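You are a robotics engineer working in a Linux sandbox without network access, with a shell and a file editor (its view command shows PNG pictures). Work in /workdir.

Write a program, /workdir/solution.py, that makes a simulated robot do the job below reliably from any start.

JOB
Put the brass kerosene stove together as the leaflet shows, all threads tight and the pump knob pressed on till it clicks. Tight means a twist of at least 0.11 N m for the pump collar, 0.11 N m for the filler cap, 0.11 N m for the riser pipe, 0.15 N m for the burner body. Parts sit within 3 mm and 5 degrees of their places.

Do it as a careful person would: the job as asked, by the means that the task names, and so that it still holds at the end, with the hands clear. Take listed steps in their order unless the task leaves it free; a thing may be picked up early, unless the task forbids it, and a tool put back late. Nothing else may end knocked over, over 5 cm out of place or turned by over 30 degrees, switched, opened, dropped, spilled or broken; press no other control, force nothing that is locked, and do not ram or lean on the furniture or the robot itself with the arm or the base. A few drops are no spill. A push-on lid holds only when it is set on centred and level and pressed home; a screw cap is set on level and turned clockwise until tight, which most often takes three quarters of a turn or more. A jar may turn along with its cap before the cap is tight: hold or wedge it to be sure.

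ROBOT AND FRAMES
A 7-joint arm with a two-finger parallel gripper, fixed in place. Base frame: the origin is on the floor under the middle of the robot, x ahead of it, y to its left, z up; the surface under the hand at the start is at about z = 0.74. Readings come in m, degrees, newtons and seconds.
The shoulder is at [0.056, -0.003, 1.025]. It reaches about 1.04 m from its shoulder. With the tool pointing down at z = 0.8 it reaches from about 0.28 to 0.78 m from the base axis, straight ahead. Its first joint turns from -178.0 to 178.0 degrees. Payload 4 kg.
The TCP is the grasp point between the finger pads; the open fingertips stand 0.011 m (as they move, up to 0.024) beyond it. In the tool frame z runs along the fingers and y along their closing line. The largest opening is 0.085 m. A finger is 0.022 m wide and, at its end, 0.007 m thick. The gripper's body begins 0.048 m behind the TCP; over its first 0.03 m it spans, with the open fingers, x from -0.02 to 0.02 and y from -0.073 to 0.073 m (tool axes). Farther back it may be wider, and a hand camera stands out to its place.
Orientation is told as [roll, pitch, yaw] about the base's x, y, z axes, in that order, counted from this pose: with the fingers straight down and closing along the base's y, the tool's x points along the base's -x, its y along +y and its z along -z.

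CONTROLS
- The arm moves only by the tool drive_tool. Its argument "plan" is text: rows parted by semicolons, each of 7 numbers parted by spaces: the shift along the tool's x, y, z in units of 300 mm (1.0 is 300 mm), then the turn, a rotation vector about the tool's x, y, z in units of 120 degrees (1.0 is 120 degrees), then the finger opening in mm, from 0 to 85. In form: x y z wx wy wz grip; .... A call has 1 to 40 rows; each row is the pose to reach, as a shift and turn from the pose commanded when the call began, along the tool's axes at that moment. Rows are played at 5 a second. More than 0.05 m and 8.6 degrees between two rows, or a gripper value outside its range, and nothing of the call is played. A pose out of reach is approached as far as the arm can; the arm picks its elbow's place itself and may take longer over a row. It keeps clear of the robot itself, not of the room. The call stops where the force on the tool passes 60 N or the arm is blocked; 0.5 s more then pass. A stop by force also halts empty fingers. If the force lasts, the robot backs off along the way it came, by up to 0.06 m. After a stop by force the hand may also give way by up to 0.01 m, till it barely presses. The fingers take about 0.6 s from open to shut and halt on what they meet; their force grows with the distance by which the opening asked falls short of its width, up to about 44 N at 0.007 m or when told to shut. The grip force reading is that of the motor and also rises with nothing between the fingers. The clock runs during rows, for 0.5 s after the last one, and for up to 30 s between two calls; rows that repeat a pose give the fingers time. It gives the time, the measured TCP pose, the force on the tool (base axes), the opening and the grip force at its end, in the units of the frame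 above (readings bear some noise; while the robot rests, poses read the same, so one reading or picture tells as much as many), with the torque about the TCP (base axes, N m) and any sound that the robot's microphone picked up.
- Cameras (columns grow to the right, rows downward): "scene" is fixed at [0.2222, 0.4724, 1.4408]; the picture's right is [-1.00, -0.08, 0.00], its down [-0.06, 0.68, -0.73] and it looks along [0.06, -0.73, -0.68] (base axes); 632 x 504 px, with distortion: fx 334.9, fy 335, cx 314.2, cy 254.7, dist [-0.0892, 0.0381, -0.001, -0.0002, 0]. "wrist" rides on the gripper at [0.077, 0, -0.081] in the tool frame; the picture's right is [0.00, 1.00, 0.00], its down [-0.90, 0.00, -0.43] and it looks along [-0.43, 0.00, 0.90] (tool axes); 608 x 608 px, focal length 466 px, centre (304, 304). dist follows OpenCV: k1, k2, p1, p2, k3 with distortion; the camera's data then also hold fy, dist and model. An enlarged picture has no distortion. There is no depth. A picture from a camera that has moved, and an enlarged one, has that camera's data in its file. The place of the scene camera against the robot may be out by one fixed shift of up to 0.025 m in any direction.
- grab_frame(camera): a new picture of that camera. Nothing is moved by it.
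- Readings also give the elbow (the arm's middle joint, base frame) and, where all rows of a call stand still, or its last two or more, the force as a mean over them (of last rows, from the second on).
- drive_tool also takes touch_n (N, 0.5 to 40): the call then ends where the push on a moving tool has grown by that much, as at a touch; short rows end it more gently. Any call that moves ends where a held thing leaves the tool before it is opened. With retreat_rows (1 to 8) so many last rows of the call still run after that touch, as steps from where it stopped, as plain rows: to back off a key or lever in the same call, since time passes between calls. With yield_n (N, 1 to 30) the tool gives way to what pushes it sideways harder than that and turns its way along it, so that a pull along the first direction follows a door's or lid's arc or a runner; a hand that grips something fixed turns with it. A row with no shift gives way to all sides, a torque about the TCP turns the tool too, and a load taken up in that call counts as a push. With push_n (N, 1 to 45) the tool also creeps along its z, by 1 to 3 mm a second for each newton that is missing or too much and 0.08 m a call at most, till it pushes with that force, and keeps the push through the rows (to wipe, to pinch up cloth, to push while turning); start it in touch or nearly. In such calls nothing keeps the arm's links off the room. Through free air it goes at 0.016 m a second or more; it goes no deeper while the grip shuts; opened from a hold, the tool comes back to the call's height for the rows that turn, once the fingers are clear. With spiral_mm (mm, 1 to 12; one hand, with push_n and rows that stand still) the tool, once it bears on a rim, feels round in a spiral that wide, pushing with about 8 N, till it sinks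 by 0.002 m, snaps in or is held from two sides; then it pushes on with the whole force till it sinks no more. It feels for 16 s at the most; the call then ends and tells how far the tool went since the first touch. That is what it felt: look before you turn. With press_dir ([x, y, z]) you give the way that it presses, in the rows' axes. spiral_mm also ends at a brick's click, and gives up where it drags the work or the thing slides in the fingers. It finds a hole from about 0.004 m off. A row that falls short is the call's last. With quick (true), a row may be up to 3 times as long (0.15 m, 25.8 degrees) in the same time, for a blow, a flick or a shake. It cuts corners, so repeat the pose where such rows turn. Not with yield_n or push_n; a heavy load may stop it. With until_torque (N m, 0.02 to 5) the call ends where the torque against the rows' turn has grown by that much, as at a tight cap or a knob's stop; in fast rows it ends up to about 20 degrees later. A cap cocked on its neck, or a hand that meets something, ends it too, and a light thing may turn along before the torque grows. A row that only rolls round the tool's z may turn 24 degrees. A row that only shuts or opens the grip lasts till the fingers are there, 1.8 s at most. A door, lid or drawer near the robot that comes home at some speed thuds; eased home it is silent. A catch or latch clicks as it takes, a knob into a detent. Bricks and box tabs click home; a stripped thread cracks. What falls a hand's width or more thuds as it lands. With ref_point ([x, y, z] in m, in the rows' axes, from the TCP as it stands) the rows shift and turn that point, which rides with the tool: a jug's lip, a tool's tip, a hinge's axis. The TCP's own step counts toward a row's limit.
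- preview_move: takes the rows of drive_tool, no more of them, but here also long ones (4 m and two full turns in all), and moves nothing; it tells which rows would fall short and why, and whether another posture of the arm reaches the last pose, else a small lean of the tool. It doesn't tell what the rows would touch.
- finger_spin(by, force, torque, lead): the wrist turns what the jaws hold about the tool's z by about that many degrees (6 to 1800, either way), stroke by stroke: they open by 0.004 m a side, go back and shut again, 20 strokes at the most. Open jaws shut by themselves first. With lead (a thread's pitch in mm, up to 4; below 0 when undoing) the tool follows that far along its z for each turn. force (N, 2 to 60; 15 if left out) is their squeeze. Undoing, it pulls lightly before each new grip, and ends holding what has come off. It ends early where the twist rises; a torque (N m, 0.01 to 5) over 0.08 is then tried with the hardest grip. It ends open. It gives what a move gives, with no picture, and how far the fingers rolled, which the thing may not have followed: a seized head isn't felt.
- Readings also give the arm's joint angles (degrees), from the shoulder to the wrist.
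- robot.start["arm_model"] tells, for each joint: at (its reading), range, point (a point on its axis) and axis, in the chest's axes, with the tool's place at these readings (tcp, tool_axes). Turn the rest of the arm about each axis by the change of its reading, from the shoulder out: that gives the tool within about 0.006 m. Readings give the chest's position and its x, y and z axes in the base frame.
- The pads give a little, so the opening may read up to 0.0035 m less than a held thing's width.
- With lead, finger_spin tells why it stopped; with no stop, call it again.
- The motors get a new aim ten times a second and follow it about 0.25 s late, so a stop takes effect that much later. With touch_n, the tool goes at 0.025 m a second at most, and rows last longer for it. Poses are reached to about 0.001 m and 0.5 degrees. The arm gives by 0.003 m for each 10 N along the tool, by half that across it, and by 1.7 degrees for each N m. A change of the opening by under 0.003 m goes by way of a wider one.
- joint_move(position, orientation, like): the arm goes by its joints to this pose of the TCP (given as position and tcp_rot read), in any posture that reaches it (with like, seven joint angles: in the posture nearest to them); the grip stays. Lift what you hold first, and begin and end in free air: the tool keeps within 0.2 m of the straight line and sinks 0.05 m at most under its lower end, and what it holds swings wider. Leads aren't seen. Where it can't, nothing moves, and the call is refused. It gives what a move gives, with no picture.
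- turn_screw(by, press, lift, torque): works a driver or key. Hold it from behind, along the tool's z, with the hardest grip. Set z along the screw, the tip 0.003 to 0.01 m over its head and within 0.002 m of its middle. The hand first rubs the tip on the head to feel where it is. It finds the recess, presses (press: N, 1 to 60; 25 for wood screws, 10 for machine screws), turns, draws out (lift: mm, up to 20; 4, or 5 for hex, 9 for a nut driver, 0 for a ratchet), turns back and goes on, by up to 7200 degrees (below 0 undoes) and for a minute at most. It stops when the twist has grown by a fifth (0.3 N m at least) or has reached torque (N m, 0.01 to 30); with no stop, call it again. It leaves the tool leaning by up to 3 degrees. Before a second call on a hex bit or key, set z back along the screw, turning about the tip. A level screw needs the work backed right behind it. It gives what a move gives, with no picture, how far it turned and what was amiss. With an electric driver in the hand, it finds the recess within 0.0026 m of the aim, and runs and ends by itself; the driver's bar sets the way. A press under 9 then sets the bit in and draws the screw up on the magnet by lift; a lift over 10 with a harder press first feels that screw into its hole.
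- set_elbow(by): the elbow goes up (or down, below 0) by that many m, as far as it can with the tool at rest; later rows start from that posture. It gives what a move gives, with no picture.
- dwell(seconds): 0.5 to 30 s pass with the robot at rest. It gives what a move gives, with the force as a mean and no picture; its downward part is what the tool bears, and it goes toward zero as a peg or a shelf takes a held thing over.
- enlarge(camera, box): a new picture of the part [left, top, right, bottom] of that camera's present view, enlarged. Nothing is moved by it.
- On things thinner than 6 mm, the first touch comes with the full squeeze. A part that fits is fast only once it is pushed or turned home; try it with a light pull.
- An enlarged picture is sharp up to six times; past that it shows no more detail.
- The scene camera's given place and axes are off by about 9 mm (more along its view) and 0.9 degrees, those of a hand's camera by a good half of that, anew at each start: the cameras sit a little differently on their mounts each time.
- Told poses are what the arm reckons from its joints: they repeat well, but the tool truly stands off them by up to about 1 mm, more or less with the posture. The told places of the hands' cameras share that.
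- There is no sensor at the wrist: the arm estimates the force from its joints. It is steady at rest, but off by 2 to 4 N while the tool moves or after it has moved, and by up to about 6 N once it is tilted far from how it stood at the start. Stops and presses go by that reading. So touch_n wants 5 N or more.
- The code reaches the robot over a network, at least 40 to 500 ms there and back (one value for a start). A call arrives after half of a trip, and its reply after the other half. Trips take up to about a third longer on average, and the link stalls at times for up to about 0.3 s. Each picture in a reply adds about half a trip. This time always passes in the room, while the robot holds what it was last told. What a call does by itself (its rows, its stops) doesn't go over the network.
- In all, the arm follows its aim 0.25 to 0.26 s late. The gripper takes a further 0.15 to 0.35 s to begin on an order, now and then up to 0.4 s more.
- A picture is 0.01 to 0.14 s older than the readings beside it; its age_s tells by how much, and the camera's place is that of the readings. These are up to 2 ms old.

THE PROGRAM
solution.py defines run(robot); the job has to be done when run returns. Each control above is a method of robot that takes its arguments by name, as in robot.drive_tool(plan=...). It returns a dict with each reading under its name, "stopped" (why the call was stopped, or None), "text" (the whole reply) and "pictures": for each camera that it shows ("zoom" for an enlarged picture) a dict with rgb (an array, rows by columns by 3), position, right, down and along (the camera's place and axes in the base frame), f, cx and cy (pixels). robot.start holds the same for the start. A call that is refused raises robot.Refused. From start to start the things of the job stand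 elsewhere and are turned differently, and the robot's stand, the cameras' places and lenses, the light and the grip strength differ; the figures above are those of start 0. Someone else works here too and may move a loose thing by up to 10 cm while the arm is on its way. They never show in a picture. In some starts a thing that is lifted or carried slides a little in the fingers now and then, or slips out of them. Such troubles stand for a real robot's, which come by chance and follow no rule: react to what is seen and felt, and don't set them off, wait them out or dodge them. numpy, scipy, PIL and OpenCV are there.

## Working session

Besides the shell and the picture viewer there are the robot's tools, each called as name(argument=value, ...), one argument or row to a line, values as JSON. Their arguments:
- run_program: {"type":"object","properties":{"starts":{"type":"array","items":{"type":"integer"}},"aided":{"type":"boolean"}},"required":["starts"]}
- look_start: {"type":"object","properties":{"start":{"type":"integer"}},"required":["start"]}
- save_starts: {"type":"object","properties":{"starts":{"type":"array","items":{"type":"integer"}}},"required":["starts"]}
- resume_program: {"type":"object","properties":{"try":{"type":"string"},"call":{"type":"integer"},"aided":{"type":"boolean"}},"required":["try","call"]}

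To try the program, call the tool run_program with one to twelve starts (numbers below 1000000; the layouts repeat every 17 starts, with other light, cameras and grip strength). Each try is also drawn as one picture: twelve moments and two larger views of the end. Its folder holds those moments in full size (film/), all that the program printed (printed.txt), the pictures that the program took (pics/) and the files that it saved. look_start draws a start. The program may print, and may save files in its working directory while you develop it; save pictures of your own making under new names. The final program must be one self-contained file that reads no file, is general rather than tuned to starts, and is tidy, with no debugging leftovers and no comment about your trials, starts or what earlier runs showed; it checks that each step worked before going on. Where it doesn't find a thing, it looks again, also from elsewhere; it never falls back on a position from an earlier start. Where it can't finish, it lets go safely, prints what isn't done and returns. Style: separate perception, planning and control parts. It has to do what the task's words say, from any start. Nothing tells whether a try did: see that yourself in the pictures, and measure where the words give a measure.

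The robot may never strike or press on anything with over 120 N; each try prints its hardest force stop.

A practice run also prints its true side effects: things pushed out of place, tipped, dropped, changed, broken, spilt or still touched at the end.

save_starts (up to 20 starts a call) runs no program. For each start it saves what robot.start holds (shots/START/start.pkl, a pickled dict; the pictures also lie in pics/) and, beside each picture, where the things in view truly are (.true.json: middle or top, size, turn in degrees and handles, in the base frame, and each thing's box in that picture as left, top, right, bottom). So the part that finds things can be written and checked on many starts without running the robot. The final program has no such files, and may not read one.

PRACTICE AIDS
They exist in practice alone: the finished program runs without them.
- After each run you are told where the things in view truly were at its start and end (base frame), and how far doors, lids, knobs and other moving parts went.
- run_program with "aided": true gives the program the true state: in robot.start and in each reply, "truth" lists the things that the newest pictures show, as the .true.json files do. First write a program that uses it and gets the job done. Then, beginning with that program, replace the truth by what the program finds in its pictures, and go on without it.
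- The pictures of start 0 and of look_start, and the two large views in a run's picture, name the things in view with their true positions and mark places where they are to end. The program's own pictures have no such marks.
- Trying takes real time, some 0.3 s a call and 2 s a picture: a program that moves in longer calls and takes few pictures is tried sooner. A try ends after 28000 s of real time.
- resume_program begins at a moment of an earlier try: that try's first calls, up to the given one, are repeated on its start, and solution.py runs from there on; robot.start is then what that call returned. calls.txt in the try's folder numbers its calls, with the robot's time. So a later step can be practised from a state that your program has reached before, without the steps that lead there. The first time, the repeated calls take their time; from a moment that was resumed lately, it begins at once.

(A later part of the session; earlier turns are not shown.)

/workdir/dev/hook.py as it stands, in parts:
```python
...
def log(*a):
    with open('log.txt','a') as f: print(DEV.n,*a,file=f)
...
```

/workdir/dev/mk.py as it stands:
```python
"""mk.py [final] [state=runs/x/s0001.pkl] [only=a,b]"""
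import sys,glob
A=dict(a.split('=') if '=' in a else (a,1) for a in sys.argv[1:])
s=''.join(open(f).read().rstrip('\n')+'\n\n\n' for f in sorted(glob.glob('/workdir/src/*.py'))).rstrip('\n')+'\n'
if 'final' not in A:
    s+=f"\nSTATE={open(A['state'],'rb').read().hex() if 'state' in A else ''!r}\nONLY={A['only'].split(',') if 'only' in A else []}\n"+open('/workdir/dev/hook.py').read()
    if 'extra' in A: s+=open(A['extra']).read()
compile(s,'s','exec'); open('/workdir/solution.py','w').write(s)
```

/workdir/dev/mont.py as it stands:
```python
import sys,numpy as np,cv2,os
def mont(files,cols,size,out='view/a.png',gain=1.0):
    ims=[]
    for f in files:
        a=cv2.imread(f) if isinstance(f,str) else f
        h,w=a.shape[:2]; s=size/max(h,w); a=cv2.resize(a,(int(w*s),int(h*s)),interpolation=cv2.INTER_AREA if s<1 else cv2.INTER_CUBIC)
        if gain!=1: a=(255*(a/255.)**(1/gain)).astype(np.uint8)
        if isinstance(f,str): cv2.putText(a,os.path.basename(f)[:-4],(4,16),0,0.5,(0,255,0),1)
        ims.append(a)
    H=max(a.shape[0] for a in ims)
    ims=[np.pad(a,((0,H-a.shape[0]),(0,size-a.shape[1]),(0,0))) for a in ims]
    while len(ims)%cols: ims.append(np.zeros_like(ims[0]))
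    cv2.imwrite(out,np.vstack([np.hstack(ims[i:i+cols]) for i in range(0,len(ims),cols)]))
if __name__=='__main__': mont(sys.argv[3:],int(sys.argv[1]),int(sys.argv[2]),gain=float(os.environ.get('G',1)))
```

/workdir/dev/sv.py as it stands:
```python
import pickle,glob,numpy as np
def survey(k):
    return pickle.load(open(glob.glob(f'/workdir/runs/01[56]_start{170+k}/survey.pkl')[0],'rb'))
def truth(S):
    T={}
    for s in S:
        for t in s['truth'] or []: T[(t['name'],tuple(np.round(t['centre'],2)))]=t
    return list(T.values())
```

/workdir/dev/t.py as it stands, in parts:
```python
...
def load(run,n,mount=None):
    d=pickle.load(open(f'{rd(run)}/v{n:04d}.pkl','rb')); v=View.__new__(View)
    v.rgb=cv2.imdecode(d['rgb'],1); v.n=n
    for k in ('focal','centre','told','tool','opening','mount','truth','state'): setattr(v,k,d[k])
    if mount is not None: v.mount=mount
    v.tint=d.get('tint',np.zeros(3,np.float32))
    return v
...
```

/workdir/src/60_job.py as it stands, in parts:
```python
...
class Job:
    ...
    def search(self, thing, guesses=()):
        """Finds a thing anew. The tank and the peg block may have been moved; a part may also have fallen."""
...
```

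View /workdir/runs/052_start490/film.png

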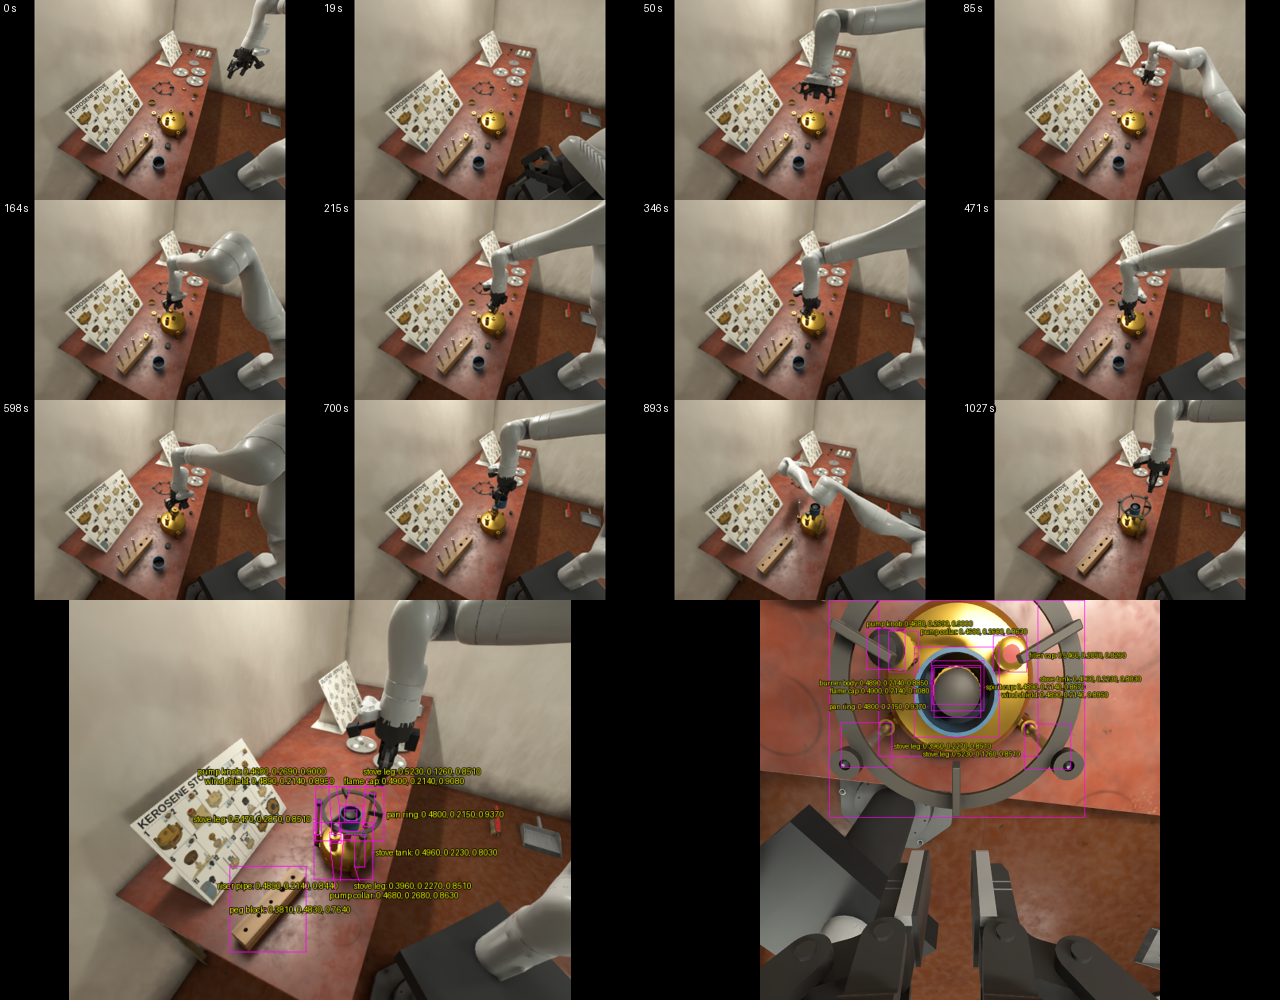

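```bash
cd /workdir && export OMP_NUM_THREADS=1 && cat dev/t.py | head -60; sed -n 315,322p runs/052_start490/calls.txt | cut -c1-700; timeout 100 python3 - <<'E'
import pickle,cv2,numpy as np
ims=[]
for n in (298,300,302,312):
    d=pickle.load(open(f'runs/052_start490/v{n:04d}.pkl','rb'))
    im=cv2.imdecode(d['rgb'],1)[:,:,::-1]
    ims.append(cv2.resize(im,(500,500)))
cv2.imwrite('view/a.png',np.vstack([np.hstack(ims[:2]),np.hstack(ims[2:])]))
for k,v in d['truth'].items(): print(k,[(t['centre'],t.get('size'),t['yaw']) for t in v])
E
```

```text
import glob,sys,json,pickle,time,os
sys.path.append('/workdir/dev')
exec(''.join(open(f).read() for f in sorted(glob.glob('/workdir/src/*.py'))))
from sv import survey,truth
from mont import mont
np.set_printoptions(precision=2,suppress=True,linewidth=170)
def old(run,n,mount,kind=None):
    f=glob.glob(f'/workdir/runs/{run}_start9/pics/{n:03d}_*.png')[0]
    d=json.load(open(f.replace('.png','.json'))); d['rgb']=cv2.imread(f)[:,:,::-1].copy()
    s=[s for s in pickle.load(open(f'/workdir/runs/{run}_start9/shots.pkl','rb')) if np.allclose(s['pic']['position'],d['position'],atol=2e-4)]
    T=np.eye(4); w=85
    if s: T[:3,:3]=s[0]['R']; T[:3,3]=s[0]['p']*1000; w=s[0].get('w',.085)*1000
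    return View(d,mount,T,w)
def draw(view,items,others=(),k=1,gamma=1.4,crop=False,spacing=5):
    im=(255*(view.rgb[:,:,::-1]/255.)**(1/gamma)).astype(np.uint8); im=cv2.resize(im,None,fx=k,fy=k,interpolation=cv2.INTER_CUBIC); U=[]
    for t,pose in items:
        p,_=visible_edges(t,pose,view,others,spacing)
        for u in (view.project(apply(pose,p))+.5)*k-.5:
            cv2.circle(im,tuple((u*16).round().astype(int)),14,(0,255,0),-1,cv2.LINE_AA,4); U.append(u)
    if crop and U:
        U=np.array(U); c=(U.min(0)+U.max(0))/2; h=int(np.ptp(U,axis=0).max()*0.6+8); im=cv2.getRectSubPix(im,(2*h,2*h),tuple(c.round()-.5))
    return im
def corners(t,obs,shapes=None,R=2.0,zs=True,others=()):
    """obs: [(view,pose)]; best (r,z) per crease"""
    for si,sh in enumerate(t.shapes):
        if not isinstance(sh,Lathe) or (shapes and si not in shapes): continue
        out=[]
        for r,z in sh.creases:
            dr,dz=np.meshgrid(np.arange(-R,R+.01,.05),np.arange(-R*2,R*2+.01,.1) if zs else [0.]); dr=dr.ravel(); dz=dz.ravel(); sc=0; n=0
            for v,pose in obs:
                T=pose@sh.pose; p,tg=circle(r,z,r/10); w=apply(T,p); ok=v.shows(w)&~hidden_by(t.shapes,pose,w,origin(v.pose))
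                if not ok.any(): continue
                p,tg=p[ok],tg[ok]; nn=edge_pixels(v,T,p,tg)[1]; o=np.cross(tg,Z)
                u=v.project(apply(T,p+o*dr[:,None,None]+Z*dz[:,None,None]))
                g=length(sample(v.smooth(1),u+nn*.7)-sample(v.smooth(1),u-nn*.7)); sc=sc+np.sqrt(g).sum(1); n+=len(p)
            if n: k=np.argmax(sc); out.append(f'({r:g},{z:g})->({r+dr[k]:.2f},{z+dz[k]:.1f}) {sc[k]/n:.2f}')
        print(t.name,si,' '.join(out))
def rd(run): return glob.glob(f'/workdir/runs/{run}')[0] if 'start' in run else glob.glob('/workdir/runs/%03d_start%s'%(int(run.split('_')[0]),run.split('_')[1]))[0]
def load(run,n,mount=None):
    d=pickle.load(open(f'{rd(run)}/v{n:04d}.pkl','rb')); v=View.__new__(View)
    v.rgb=cv2.imdecode(d['rgb'],1); v.n=n
    for k in ('focal','centre','told','tool','opening','mount','truth','state'): setattr(v,k,d[k])
    if mount is not None: v.mount=mount
    v.tint=d.get('tint',np.zeros(3,np.float32))
    return v
def scene_of(v):
    sc=Scene(); s=v.state
    for t,p in zip([sc.tank,sc.block,sc.leaflet,*sc.parts],s['poses']): t.pose=p
    for t,p in zip(sc.parts[10:13],s['seats'][10:13]): t.seat=p
    sc.places=s.get('places',[]); sc.pegged={sc.parts[i] for i in s['pegged']}; sc.mounted=[sc.parts[i] for i in s['mounted']]
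    return sc
def true_pose(v,t):
    k=t.skin(); c=apply(t.pose,(k.min(0)+k.max(0))/2*((1,1,1) if t.period else (0,0,1)))
    b=min(v.truth[{'tank':'stove tank'}.get(t.name,t.name)],key=lambda b:length(np.array(b['centre'])*1000-c))
    return shifted(t.pose,np.array(b['centre'])*1000-c)
def show(ims,cols=2,size=600):
    ims=[cv2.resize(i,(size,size),interpolation=cv2.INTER_AREA) for i in ims]; ims+=[ims[0]*0]*(-len(ims)%cols)
    cv2.imwrite('/workdir/view/a.png',np.vstack([np.hstack(ims[i:i+cols]) for i in range(0,len(ims),cols)]))
def near(r,n): return load(r,next(k for k in range(int(n),9999) if os.path.exists(f'{rd(r)}/v{k:04d}.pkl')))
def pics(run,lo=0,hi=9999,opening=85):
315 926.3 s drive_tool
316 927.3 s drive_tool
317 928.5 s drive_tool
318 930.9 s drive_tool
319 936.9 s drive_tool
320 937.9 s drive_tool
321 946.8 s drive_tool
322 952.8 s drive_tool
riser pipe [([0.489, 0.214, 0.844], [0.026, 0.024, 0.063], -96.0)]
burner thimble [([0.489, 0.214, 0.904], [0.024, 0.024, 0.016], 145.0)]
pump collar [([0.468, 0.268, 0.863], [0.031, 0.03, 0.016], 178.0)]
flame cap [([0.49, 0.214, 0.908], [0.034, 0.034, 0.024], 62.0)]
stove leg [([0.547, 0.287, 0.851], [0.01, 0.01, 0.178], -93.0), ([0.396, 0.227, 0.851], [0.01, 0.01, 0.178], -89.0), ([0.523, 0.126, 0.851], [0.01, 0.01, 0.178], -109.0)]
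pan ring [([0.947, 0.104, 0.75], [0.185, 0.19, 0.02], 165.0)]
pump knob [([0.468, 0.269, 0.9], [0.026, 0.026, 0.027], 71.0)]
filler cap [([0.546, 0.205, 0.826], [0.031, 0.03, 0.02], -94.0)]
wind shield [([0.489, 0.214, 0.895], [0.061, 0.061, 0.05], 177.0)]
stove tank [([0.496, 0.223, 0.803], [0.185, 0.187, 0.125], 141.0)]
pump rod [([0.468, 0.268, 0.853], [0.016, 0.016, 0.088], -111.0)]
burner body [([0.489, 0.214, 0.885], [0.038, 0.038, 0.043], -46.0)]
spirit cup [([0.489, 0.214, 0.867], [0.054, 0.054, 0.015], -109.0)]
peg block [([0.381, 0.483, 0.764], [0.23, 0.05, 0.048], 123.0)]
leaflet [([0.662, 0.554, 0.873], [0.42, 0.193, 0.265], -46.0)]
idli plate [([1.047, -0.149, 0.754], [0.156, 0.156, 0.028], -45.0)]
```

View /workdir/view/a.png

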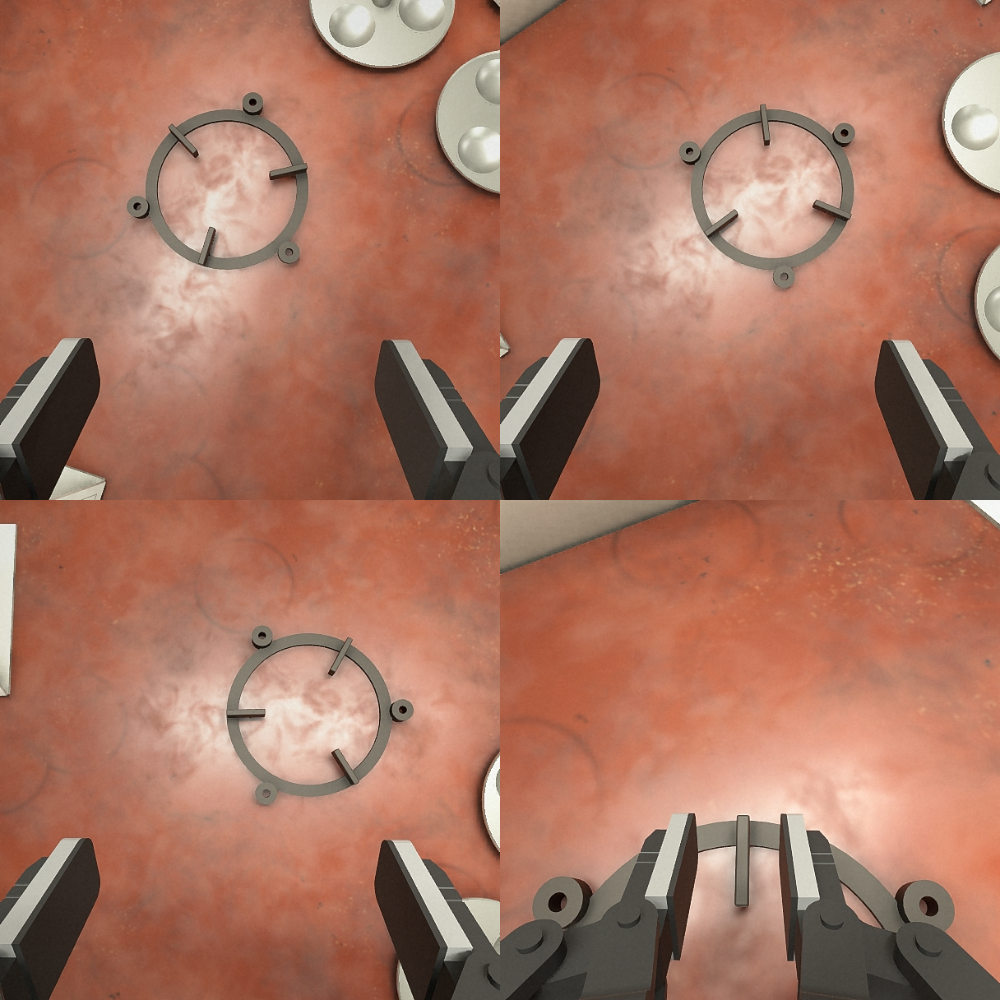

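```bash
cd /workdir && grep -h -H "arm was blocked'" runs/*/log.txt | cut -c1-200 | tail -20; echo; timeout 100 python3 - <<'E'
import glob,re,numpy as np
rows=[]
for f in glob.glob('runs/0[2-5]*/log.txt'):
    L=open(f).read().split('\n')
    for i,l in enumerate(L):
        if '> grasp pan ring' in l:
            j=i+1; S=[]
            while j<len(L) and ('. drive' in L[j] or 'TRUE' in L[j]):
                if '. drive' in L[j]: S.append(L[j])
                j+=1
            if len(S)<2: continue
            P=[]
            for s in S[-2:]:
                m=re.search(r'([\d.]+) \[([^\]]*)\] \[([^\]]*)\] F',s); P.append((float(m[1]),np.array(m[2].split(),float),np.array(m[3].split(),float)))
            rows.append((np.hypot(P[0][1][0]-60,P[0][1][1]),f.split('/')[1],(P[1][1]-P[0][1]).round(1),P[0][2][1],round(P[1][0]-P[0][0],1)))
for r in sorted(rows,key=lambda r:-r[0])[:14]: print(r)
E
```

```text
runs/052_start490/log.txt:318    . drive  930.9 [983.6 104.5 784.6] [  -0.4   45.3 -165.8] F [ 1.9  0.  -3.6] w 6.1 j [24. 34.] ['stops so far: 1', 'stopped in row 7: the arm was blocked']

(np.float64(937.3222498159317), '052_start490', array([-7.8, -0.7, 15.7]), np.float64(47.7), 2.4)
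(np.float64(874.1612265480551), '029_start46', array([ 0.3, -0.1, 49.9]), np.float64(31.9), 2.1)
(np.float64(873.7392345545667), '031_start46', array([ 0.8, -0.4, 49.4]), np.float64(32.0), 1.9)
(np.float64(873.6764847470715), '032_start80', array([-0.2,  0.9, 48.4]), np.float64(32.0), 2.7)
(np.float64(873.2454408698623), '036_start216', array([ 0.5, -1.1, 50.4]), np.float64(32.0), 2.5)
(np.float64(871.7444866473203), '049_start301', array([ 0.7, -0.1, 48.2]), np.float64(32.1), 2.5)
(np.float64(867.8503672868958), '034_start201', array([ 0.2,  0.2, 48.5]), np.float64(32.2), 2.0)
(np.float64(867.548649932671), '036_start218', array([ 0. , -0.1, 49.5]), np.float64(32.3), 2.1)
(np.float64(867.1214217167052), '029_start48', array([-0.2, -0.1, 50.2]), np.float64(32.2), 2.2)
(np.float64(865.8305665659997), '050_start507', array([ 0.2, -0.6, 49.8]), np.float64(31.9), 2.1)
(np.float64(815.0318030604695), '034_start203', array([ 0.6,  0.1, 51. ]), np.float64(23.8), 1.8)
(np.float64(806.226822922681), '049_start552', array([-0.1,  0.4, 50.3]), np.float64(-32.2), 1.8)
(np.float64(803.7601943365944), '050_start477', array([-1. , -0.4, 49.2]), np.float64(24.1), 2.2)
(np.float64(802.5771302497973), '026_start1', array([-110.6,   43. ,   78.4]), np.float64(23.8), 2.1)
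```

```bash
cd /workdir && export OMP_NUM_THREADS=1 && cp -r src /tmp/src_v8 && timeout 60 python3 dev/mk.py final && wc -l solution.py && awk 'length>120' solution.py | wc -l; grep -n -E "open\(|pickle|truth|DEV|import " solution.py; timeout 60 python3 -m pyflakes solution.py 2>&1 | head
```

```text
1833 solution.py
0
6:import contextlib
7:import functools
8:import itertools
9:import math
10:import re
11:from dataclasses import dataclass
13:import cv2
14:import numpy as np
15:from scipy.optimize import least_squares, linear_sum_assignment
16:from scipy.spatial import KDTree
17:from scipy.spatial.transform import Rotation
python3.13: No module named pyflakes
```

run_program(
  starts=[600,601,602,603,604,605],
)

```text
start 600: the program ran to its end; ended at 950 s after 316 calls; force stops 0; side effects: none; picture: runs/053_start600/film.png
truly, at the start (base frame, m): stove tank middle [0.476, 0.278, 0.803], turned -45.0 degrees; pump rod middle [0.356, 0.455, 0.79], turned -39.0 degrees; spirit cup middle [0.498, 0.478, 0.747], turned 156.0 degrees; burner thimble middle [0.574, 0.154, 0.748], turned -63.0 degrees; flame cap middle [0.399, 0.567, 0.752], turned 126.0 degrees; wind shield middle [0.241, 0.428, 0.765], turned -175.0 degrees; stove leg middle [0.321, 0.483, 0.835], turned -39.0 degrees; stove leg middle [0.286, 0.512, 0.835], turned -39.0 degrees; stove leg middle [0.252, 0.541, 0.835], turned -39.0 degrees; pan ring middle [0.867, 0.206, 0.75], turned -45.0 degrees; filler cap middle [0.441, 0.129, 0.75], turned 166.0 degrees; riser pipe middle [0.39, 0.426, 0.809], turned -39.0 degrees; pump collar middle [0.324, 0.348, 0.748], turned 129.0 degrees; burner body middle [0.642, 0.363, 0.761], turned -122.0 degrees; pump knob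 middle [0.642, 0.017, 0.753], turned -40.0 degrees
truly, at the end (base frame, m): stove tank middle [0.476, 0.278, 0.803], turned -45.0 degrees; pump rod middle [0.5, 0.229, 0.853], turned -115.0 degrees; flame cap middle [0.485, 0.286, 0.908], turned 101.0 degrees; wind shield middle [0.484, 0.285, 0.895], turned 130.0 degrees; stove leg middle [0.417, 0.219, 0.851], turned -66.0 degrees; stove leg middle [0.575, 0.262, 0.851], turned -76.0 degrees; stove leg middle [0.46, 0.377, 0.851], turned -64.0 degrees; pan ring middle [0.493, 0.283, 0.937], turned 74.0 degrees; filler cap middle [0.428, 0.301, 0.826], turned -177.0 degrees; riser pipe middle [0.484, 0.286, 0.844], turned -83.0 degrees; pump collar middle [0.499, 0.23, 0.863], turned 102.0 degrees; burner body middle [0.484, 0.286, 0.885], turned -141.0 degrees; pump knob middle [0.5, 0.229, 0.9], turned 36.0 degrees; peg block middle [0.321, 0.483, 0.764], turned 141.0 degrees
The stove is put together.

start 601: the program ran to its end; ended at 1144 s after 383 calls; force stops 0; side effects: none; picture: runs/053_start601/film.png
truly, at the start (base frame, m): stove tank middle [0.324, 0.336, 0.803], turned -42.0 degrees; pump rod middle [0.186, 0.528, 0.79], turned -18.0 degrees; spirit cup middle [0.493, 0.389, 0.747], turned 142.0 degrees; burner thimble middle [0.433, 0.103, 0.748], turned 38.0 degrees; flame cap middle [0.073, 0.409, 0.752], turned -48.0 degrees; wind shield middle [0.355, 0.571, 0.765], turned -159.0 degrees; stove leg middle [0.144, 0.542, 0.835], turned -18.0 degrees; stove leg middle [0.101, 0.556, 0.835], turned -18.0 degrees; stove leg middle [0.058, 0.57, 0.835], turned -18.0 degrees; pan ring middle [0.759, 0.335, 0.75], turned -160.0 degrees; filler cap middle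 [0.474, 0.265, 0.75], turned -167.0 degrees; riser pipe middle [0.229, 0.513, 0.809], turned -18.0 degrees; pump collar middle [0.489, 0.095, 0.748], turned -50.0 degrees; burner body middle [0.602, 0.112, 0.761], turned -122.0 degrees; pump knob middle [0.365, 0.127, 0.753], turned 62.0 degrees; peg block middle [0.143, 0.542, 0.764], turned 162.0 degrees
truly, at the end (base frame, m): stove tank middle [0.324, 0.336, 0.803], turned -42.0 degrees; spirit cup middle [0.332, 0.345, 0.867], turned 162.0 degrees; flame cap middle [0.331, 0.345, 0.908], turned -90.0 degrees; wind shield middle [0.332, 0.345, 0.895], turned -170.0 degrees; stove leg middle [0.269, 0.274, 0.851], turned -54.0 degrees; stove leg middle [0.424, 0.325, 0.851], turned -62.0 degrees; stove leg middle [0.302, 0.434, 0.851], turned -52.0 degrees; pan ring middle [0.325, 0.338, 0.937], turned -42.0 degrees; filler cap middle [0.275, 0.356, 0.826], turned -117.0 degrees; riser pipe middle [0.332, 0.344, 0.844], turned -71.0 degrees; pump collar middle [0.35, 0.289, 0.863], turned -11.0 degrees; burner body middle [0.332, 0.344, 0.885], turned -107.0 degrees; pump knob middle [0.35, 0.289, 0.9], turned 110.0 degrees; peg block middle [0.144, 0.542, 0.764], turned 162.0 degrees
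Trouble with the burner thimble: it slipped from the fingers.
The stove is put together.

start 602: the program ran to its end; ended at 917 s after 318 calls; force stops 0; side effects: none; picture: runs/053_start602/film.png
truly, at the start (base frame, m): stove tank middle [0.469, -0.203, 0.803], turned -87.0 degrees; spirit cup middle [0.352, -0.384, 0.747], turned 119.0 degrees; wind shield middle [0.305, -0.155, 0.765], turned -105.0 degrees; pan ring middle [0.575, -0.518, 0.75], turned -89.0 degrees; filler cap middle [0.326, -0.477, 0.75], turned 133.0 degrees; pump collar middle [0.605, -0.261, 0.748], turned 151.0 degrees; burner body middle [0.488, -0.383, 0.761], turned -160.0 degrees; pump knob middle [0.249, -0.363, 0.753], turned 36.0 degrees
truly, at the end (base frame, m): stove tank middle [0.469, -0.203, 0.803], turned -87.0 degrees; spirit cup middle [0.481, -0.203, 0.867], turned -179.0 degrees; flame cap middle [0.48, -0.203, 0.908], turned -113.0 degrees; wind shield middle [0.481, -0.203, 0.895], turned -102.0 degrees; stove leg middle [0.386, -0.208, 0.851], turned -127.0 degrees; stove leg middle [0.531, -0.281, 0.851], turned -116.0 degrees; stove leg middle [0.522, -0.118, 0.851], turned -117.0 degrees; pan ring middle [0.471, -0.203, 0.937], turned -87.0 degrees; filler cap middle [0.448, -0.154, 0.826], turned 177.0 degrees; pump collar middle [0.454, -0.254, 0.863], turned 147.0 degrees; burner body middle [0.48, -0.202, 0.885], turned -176.0 degrees; pump knob middle [0.453, -0.255, 0.9], turned 10.0 degrees; peg block middle [0.558, 0.044, 0.764], turned 98.0 degrees; leaflet middle [0.768, -0.099, 0.873], turned -96.0 degrees
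The stove is put together.

start 603: the program ran to its end; ended at 960 s after 325 calls; force stops 0; side effects: none; picture: runs/053_start603/film.png
truly, at the start (base frame, m): stove tank middle [0.344, -0.245, 0.803], turned -145.0 degrees; pump rod middle [0.396, -0.025, 0.79], turned -76.0 degrees; spirit cup middle [0.389, -0.611, 0.747], turned 52.0 degrees; burner thimble middle [0.329, -0.531, 0.748], turned -7.0 degrees; flame cap middle [0.597, -0.069, 0.752], turned -118.0 degrees; wind shield middle [0.506, -0.061, 0.765], turned -7.0 degrees; stove leg middle [0.385, 0.019, 0.835], turned -76.0 degrees; stove leg middle [0.374, 0.063, 0.835], turned -76.0 degrees; stove leg middle [0.363, 0.106, 0.835], turned -76.0 degrees; pan ring middle [0.684, -0.555, 0.75], turned 146.0 degrees; filler cap middle [0.581, -0.382, 0.75], turned 109.0 degrees; riser pipe middle [0.407, -0.068, 0.809], turned -76.0 degrees; pump collar middle [0.378, -0.464, 0.748], turned 137.0 degrees; burner body middle [0.562, -0.303, 0.761], turned -173.0 degrees; pump knob middle [0.449, -0.489, 0.753], turned 156.0 degrees; leaflet middle [0.745, -0.078, 0.873], turned -92.0 degrees
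truly, at the end (base frame, m): stove tank middle [0.343, -0.244, 0.803], turned -145.0 degrees; spirit cup middle [0.35, -0.254, 0.867], turned 66.0 degrees; flame cap middle [0.349, -0.254, 0.908], turned -152.0 degrees; wind shield middle [0.35, -0.254, 0.895], turned -42.0 degrees; stove leg middle [0.296, -0.176, 0.851], turned -114.0 degrees; stove leg middle [0.309, -0.339, 0.851], turned -145.0 degrees; stove leg middle [0.443, -0.246, 0.851], turned -136.0 degrees; pan ring middle [0.344, -0.246, 0.937], turned -145.0 degrees; filler cap middle [0.374, -0.201, 0.826], turned 114.0 degrees; riser pipe middle [0.349, -0.254, 0.844], turned -104.0 degrees; pump collar middle [0.292, -0.259, 0.863], turned 151.0 degrees; burner body middle [0.349, -0.254, 0.885], turned 146.0 degrees; pump knob middle [0.291, -0.259, 0.9], turned -178.0 degrees; peg block middle [0.385, 0.019, 0.764], turned 104.0 degrees
The stove is put together.

start 604: the program ran to its end; ended at 913 s after 321 calls; force stops 0; side effects: none; picture: runs/053_start604/film.png
truly, at the start (base frame, m): stove tank middle [0.33, -0.191, 0.803], turned 93.0 degrees; pump rod middle [0.399, 0.025, 0.79], turned -87.0 degrees; spirit cup middle [0.364, -0.363, 0.747], turned 2.0 degrees; burner thimble middle [0.511, -0.177, 0.748], turned 44.0 degrees; flame cap middle [0.488, 0.134, 0.752], turned -135.0 degrees; wind shield middle [0.255, 0.079, 0.765], turned 165.0 degrees; stove leg middle [0.397, 0.07, 0.835], turned -87.0 degrees; stove leg middle [0.395, 0.115, 0.835], turned -87.0 degrees; stove leg middle [0.393, 0.16, 0.835], turned -87.0 degrees; pan ring middle [0.575, -0.493, 0.75], turned -143.0 degrees; filler cap middle [0.289, -0.572, 0.75], turned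 -106.0 degrees; riser pipe middle [0.4, -0.02, 0.809], turned -87.0 degrees; pump collar middle [0.291, -0.379, 0.748], turned 13.0 degrees; burner body middle [0.226, -0.412, 0.761], turned 167.0 degrees; pump knob middle [0.355, -0.502, 0.753], turned 132.0 degrees; leaflet middle [0.668, -0.024, 0.873], turned -94.0 degrees
truly, at the end (base frame, m): stove tank middle [0.33, -0.191, 0.803], turned 93.0 degrees; spirit cup middle [0.318, -0.191, 0.867], turned -21.0 degrees; flame cap middle [0.319, -0.192, 0.908], turned 172.0 degrees; wind shield middle [0.317, -0.192, 0.895], turned 108.0 degrees; stove leg middle [0.412, -0.187, 0.851], turned -130.0 degrees; stove leg middle [0.267, -0.112, 0.851], turned -128.0 degrees; stove leg middle [0.275, -0.275, 0.851], turned -157.0 degrees; pan ring middle [0.313, -0.184, 0.937], turned -148.0 degrees; filler cap middle [0.349, -0.24, 0.826], turned -71.0 degrees; riser pipe middle [0.318, -0.192, 0.844], turned -97.0 degrees; pump collar middle [0.345, -0.14, 0.863], turned 49.0 degrees; burner body middle [0.318, -0.192, 0.885], turned 171.0 degrees; pump knob middle [0.345, -0.139, 0.9], turned -135.0 degrees; peg block middle [0.397, 0.07, 0.764], turned 93.0 degrees
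The stove is put together.

start 605: the program ran to its end; ended at 925 s after 317 calls; force stops 0; side effects: none; picture: runs/053_start605/film.png
truly, at the start (base frame, m): stove tank middle [0.417, 0.278, 0.803], turned -144.0 degrees; pump rod middle [0.286, 0.54, 0.79], turned -45.0 degrees; spirit cup middle [0.529, -0.003, 0.747], turned -83.0 degrees; burner thimble middle [0.558, 0.112, 0.748], turned -149.0 degrees; flame cap middle [0.148, 0.44, 0.752], turned 1.0 degrees; wind shield middle [0.345, 0.622, 0.765], turned -114.0 degrees; stove leg middle [0.254, 0.572, 0.835], turned -45.0 degrees; stove leg middle [0.223, 0.604, 0.835], turned -45.0 degrees; stove leg middle [0.191, 0.636, 0.835], turned -45.0 degrees; pan ring middle [0.778, 0.249, 0.75], turned 104.0 degrees; filler cap middle [0.541, 0.403, 0.75], turned 122.0 degrees; riser pipe middle [0.317, 0.507, 0.809], turned -45.0 degrees; pump collar middle [0.471, 0.092, 0.748], turned 174.0 degrees; burner body middle [0.478, 0.47, 0.761], turned -162.0 degrees; pump knob middle [0.64, 0.052, 0.753], turned 109.0 degrees; peg block middle [0.254, 0.572, 0.764], turned 135.0 degrees
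truly, at the end (base frame, m): stove tank middle [0.417, 0.278, 0.803], turned -144.0 degrees; spirit cup middle [0.424, 0.269, 0.867], turned -46.0 degrees; flame cap middle [0.424, 0.269, 0.908], turned -43.0 degrees; wind shield middle [0.424, 0.268, 0.895], turned -149.0 degrees; stove leg middle [0.369, 0.345, 0.851], turned -74.0 degrees; stove leg middle [0.384, 0.183, 0.851], turned -95.0 degrees; stove leg middle [0.517, 0.277, 0.851], turned -84.0 degrees; pan ring middle [0.434, 0.27, 0.937], turned 95.0 degrees; filler cap middle [0.448, 0.321, 0.826], turned 116.0 degrees; pump collar middle [0.366, 0.263, 0.863], turned -151.0 degrees; burner body middle [0.424, 0.268, 0.885], turned 161.0 degrees; pump knob middle [0.365, 0.262, 0.9], turned 144.0 degrees; peg block middle [0.254, 0.572, 0.764], turned 134.0 degrees
The stove is put together.
```

```bash
cd /workdir && sed -n 60,80p dev/t.py; ls runs/053_start601 runs/053_start601/film; ls runs/053_start601/pics | grep png | tr '\n' ' '; echo; grep -n finger_spin runs/053_start601/calls.txt; grep -n finger_spin runs/053_start600/calls.txt;  ls runs/053_start600/pics | grep png | tr '\n' ' '
```

```text
def pics(run,lo=0,hi=9999,opening=85):
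    """views of a run of the final program"""
    L=frame(LENS); L[:3,:3]=np.array([[0,1,0],[-.9023,0,-.4311],[-.4311,0,.9023]]).T; M=np.eye(4); t=np.zeros(3,np.float32); V=[]
    for f in sorted(glob.glob(rd(run)+'/pics/*.png')):
        n=int(os.path.basename(f).split('_')[0])
        if lo<=n<=hi and 'scene' not in f:
            d=json.load(open(f.replace('.png','.json'))); d['rgb']=cv2.imread(f)[:,:,::-1].copy(); v=View(d,M,t,None,opening); v.tool=v.told@inverse(L); v.n=n; V.append(v)
    return V
runs/053_start601:
calls.txt
film
film.png
pics
printed.txt
solution.py

runs/053_start601/film:
00_0s.png
01_26s.png
02_52s.png
03_95s.png
04_114s.png
05_228s.png
06_340s.png
07_483s.png
08_576s.png
09_803s.png
10_939s.png
11_1144s.png
000_scene.png 000_wrist.png 006_wrist.png 009_wrist.png 011_wrist.png 014_wrist.png 016_wrist.png 019_wrist.png 021_wrist.png 024_wrist.png 026_wrist.png 028_wrist.png 031_wrist.png 035_wrist.png 039_wrist.png 043_wrist.png 045_wrist.png 048_wrist.png 050_wrist.png 053_wrist.png 054_zoom.png 064_wrist.png 065_zoom.png 084_wrist.png 085_zoom.png 093_wrist.png 094_zoom.png 109_wrist.png 110_zoom.png 118_wrist.png 119_zoom.png 127_zoom.png 129_wrist.png 130_zoom.png 140_wrist.png 141_zoom.png 154_wrist.png 155_zoom.png 165_wrist.png 166_zoom.png 174_zoom.png 176_wrist.png 177_zoom.png 184_wrist.png 185_zoom.png 201_wrist.png 202_zoom.png 213_wrist.png 215_wrist.png 218_wrist.png 223_zoom.png 225_zoom.png 227_zoom.png 229_wrist.png 232_wrist.png 236_wrist.png 237_zoom.png 250_zoom.png 253_zoom.png 257_zoom.png 259_wrist.png 260_zoom.png 267_wrist.png 268_zoom.png 274_zoom.png 276_wrist.png 277_zoom.png 286_wrist.png 287_zoom.png 293_zoom.png 295_wrist.png 296_zoom.png 306_wrist.png 307_zoom.png 316_zoom.png 318_wrist.png 319_zoom.png 328_wrist.png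 329_zoom.png 342_wrist.png 343_zoom.png 350_wrist.png 351_zoom.png 357_zoom.png 359_wrist.png 360_zoom.png 369_wrist.png 370_zoom.png 379_zoom.png 381_wrist.png 382_zoom.png 389_wrist.png 390_zoom.png 398_zoom.png 400_wrist.png 401_zoom.png 410_wrist.png 411_zoom.png 420_zoom.png 
61:61 188.3 s finger_spin
62:62 214.2 s finger_spin
83:83 314.1 s finger_spin
84:84 339.5 s finger_spin
124:124 482.5 s finger_spin
125:125 518.7 s finger_spin
166:166 659.3 s finger_spin
167:167 686.7 s finger_spin
59:59 183.4 s finger_spin
60:60 210.9 s finger_spin
80:80 304.8 s finger_spin
81:81 330.3 s finger_spin
124:124 470.4 s finger_spin
125:125 497.1 s finger_spin
162:162 626.5 s finger_spin
163:163 664.4 s finger_spin
000_scene.png 000_wrist.png 010_wrist.png 013_wrist.png 015_wrist.png 018_wrist.png 020_wrist.png 022_wrist.png 025_wrist.png 027_wrist.png 030_wrist.png 032_wrist.png 035_wrist.png 039_wrist.png 043_wrist.png 045_wrist.png 048_wrist.png 052_wrist.png 055_wrist.png 056_zoom.png 065_wrist.png 066_zoom.png 082_wrist.png 083_zoom.png 092_wrist.png 093_zoom.png 107_wrist.png 108_zoom.png 117_wrist.png 118_zoom.png 127_zoom.png 129_wrist.png 130_zoom.png 140_wrist.png 141_zoom.png 155_wrist.png 156_zoom.png 163_wrist.png 164_zoom.png 172_zoom.png 174_wrist.png 175_zoom.png 182_wrist.png 183_zoom.png 197_wrist.png 198_zoom.png 205_wrist.png 206_zoom.png 213_zoom.png 215_wrist.png 216_zoom.png 224_wrist.png 225_zoom.png 231_zoom.png 233_wrist.png 234_zoom.png 244_wrist.png 245_zoom.png 252_zoom.png 254_wrist.png 255_zoom.png 263_wrist.png 264_zoom.png 272_wrist.png 273_zoom.png 282_wrist.png 283_zoom.png 290_zoom.png 292_wrist.png 293_zoom.png 301_wrist.png 302_zoom.png 312_zoom.png 314_wrist.png 315_zoom.png 322_wrist.png 323_zoom.png 329_zoom.png 331_wrist.png 332_zoom.png 341_wrist.png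 342_zoom.png 351_zoom.png 
```

```bash
cd /workdir && cat > dev/seat.py <<'E'
"""contact sheet of the inspection pictures (a zoom that follows no wrist picture) of final-program runs"""
import sys,glob,os,cv2,numpy as np
rows=[]
for d in sorted(sum((glob.glob('/workdir/runs/%03d_start*'%int(a)) for a in sys.argv[1:]),[])):
    F={int(os.path.basename(f).split('_')[0]):f for f in glob.glob(d+'/pics/*.png') if 'scene' not in f}; N=sorted(F)
    pair=lambda i: 0<=i<len(N)-1 and 'wrist' in F[N[i]] and N[i+1]==N[i]+1 and 'zoom' in F[N[i+1]]
    S=[N[i] for i in range(len(N)) if 'zoom' in F[N[i]] and not pair(i-1) and pair(i-2) and (pair(i+1) or i==len(N)-1)]
    ims=[]
    for n in S[:10]:
        im=cv2.resize(cv2.imread(F[n]),(150,150),interpolation=cv2.INTER_AREA); im=(255*(im/255.)**.8).astype(np.uint8)
        cv2.putText(im,f'{d[-3:]}:{n}',(2,12),0,.4,(0,255,0)); ims.append(im)
    ims+=[np.zeros((150,150,3),np.uint8)]*(10-len(ims)); rows.append(np.hstack(ims)); print(d[-3:],S)
cv2.imwrite('/workdir/view/a.png',np.vstack(rows))
E
timeout 100 python3 dev/seat.py 53
```

```text
600 [127, 172, 213, 231, 252, 290, 312, 329, 351]
601 [127, 174, 274, 293, 316, 357, 379, 398, 420]
602 [119, 166, 215, 235, 256, 293, 313, 332, 350]
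603 [124, 174, 216, 237, 260, 302, 322, 343, 361]
604 [121, 164, 208, 228, 253, 294, 315, 334, 354]
605 [124, 170, 212, 232, 252, 290, 312, 330, 351]
```

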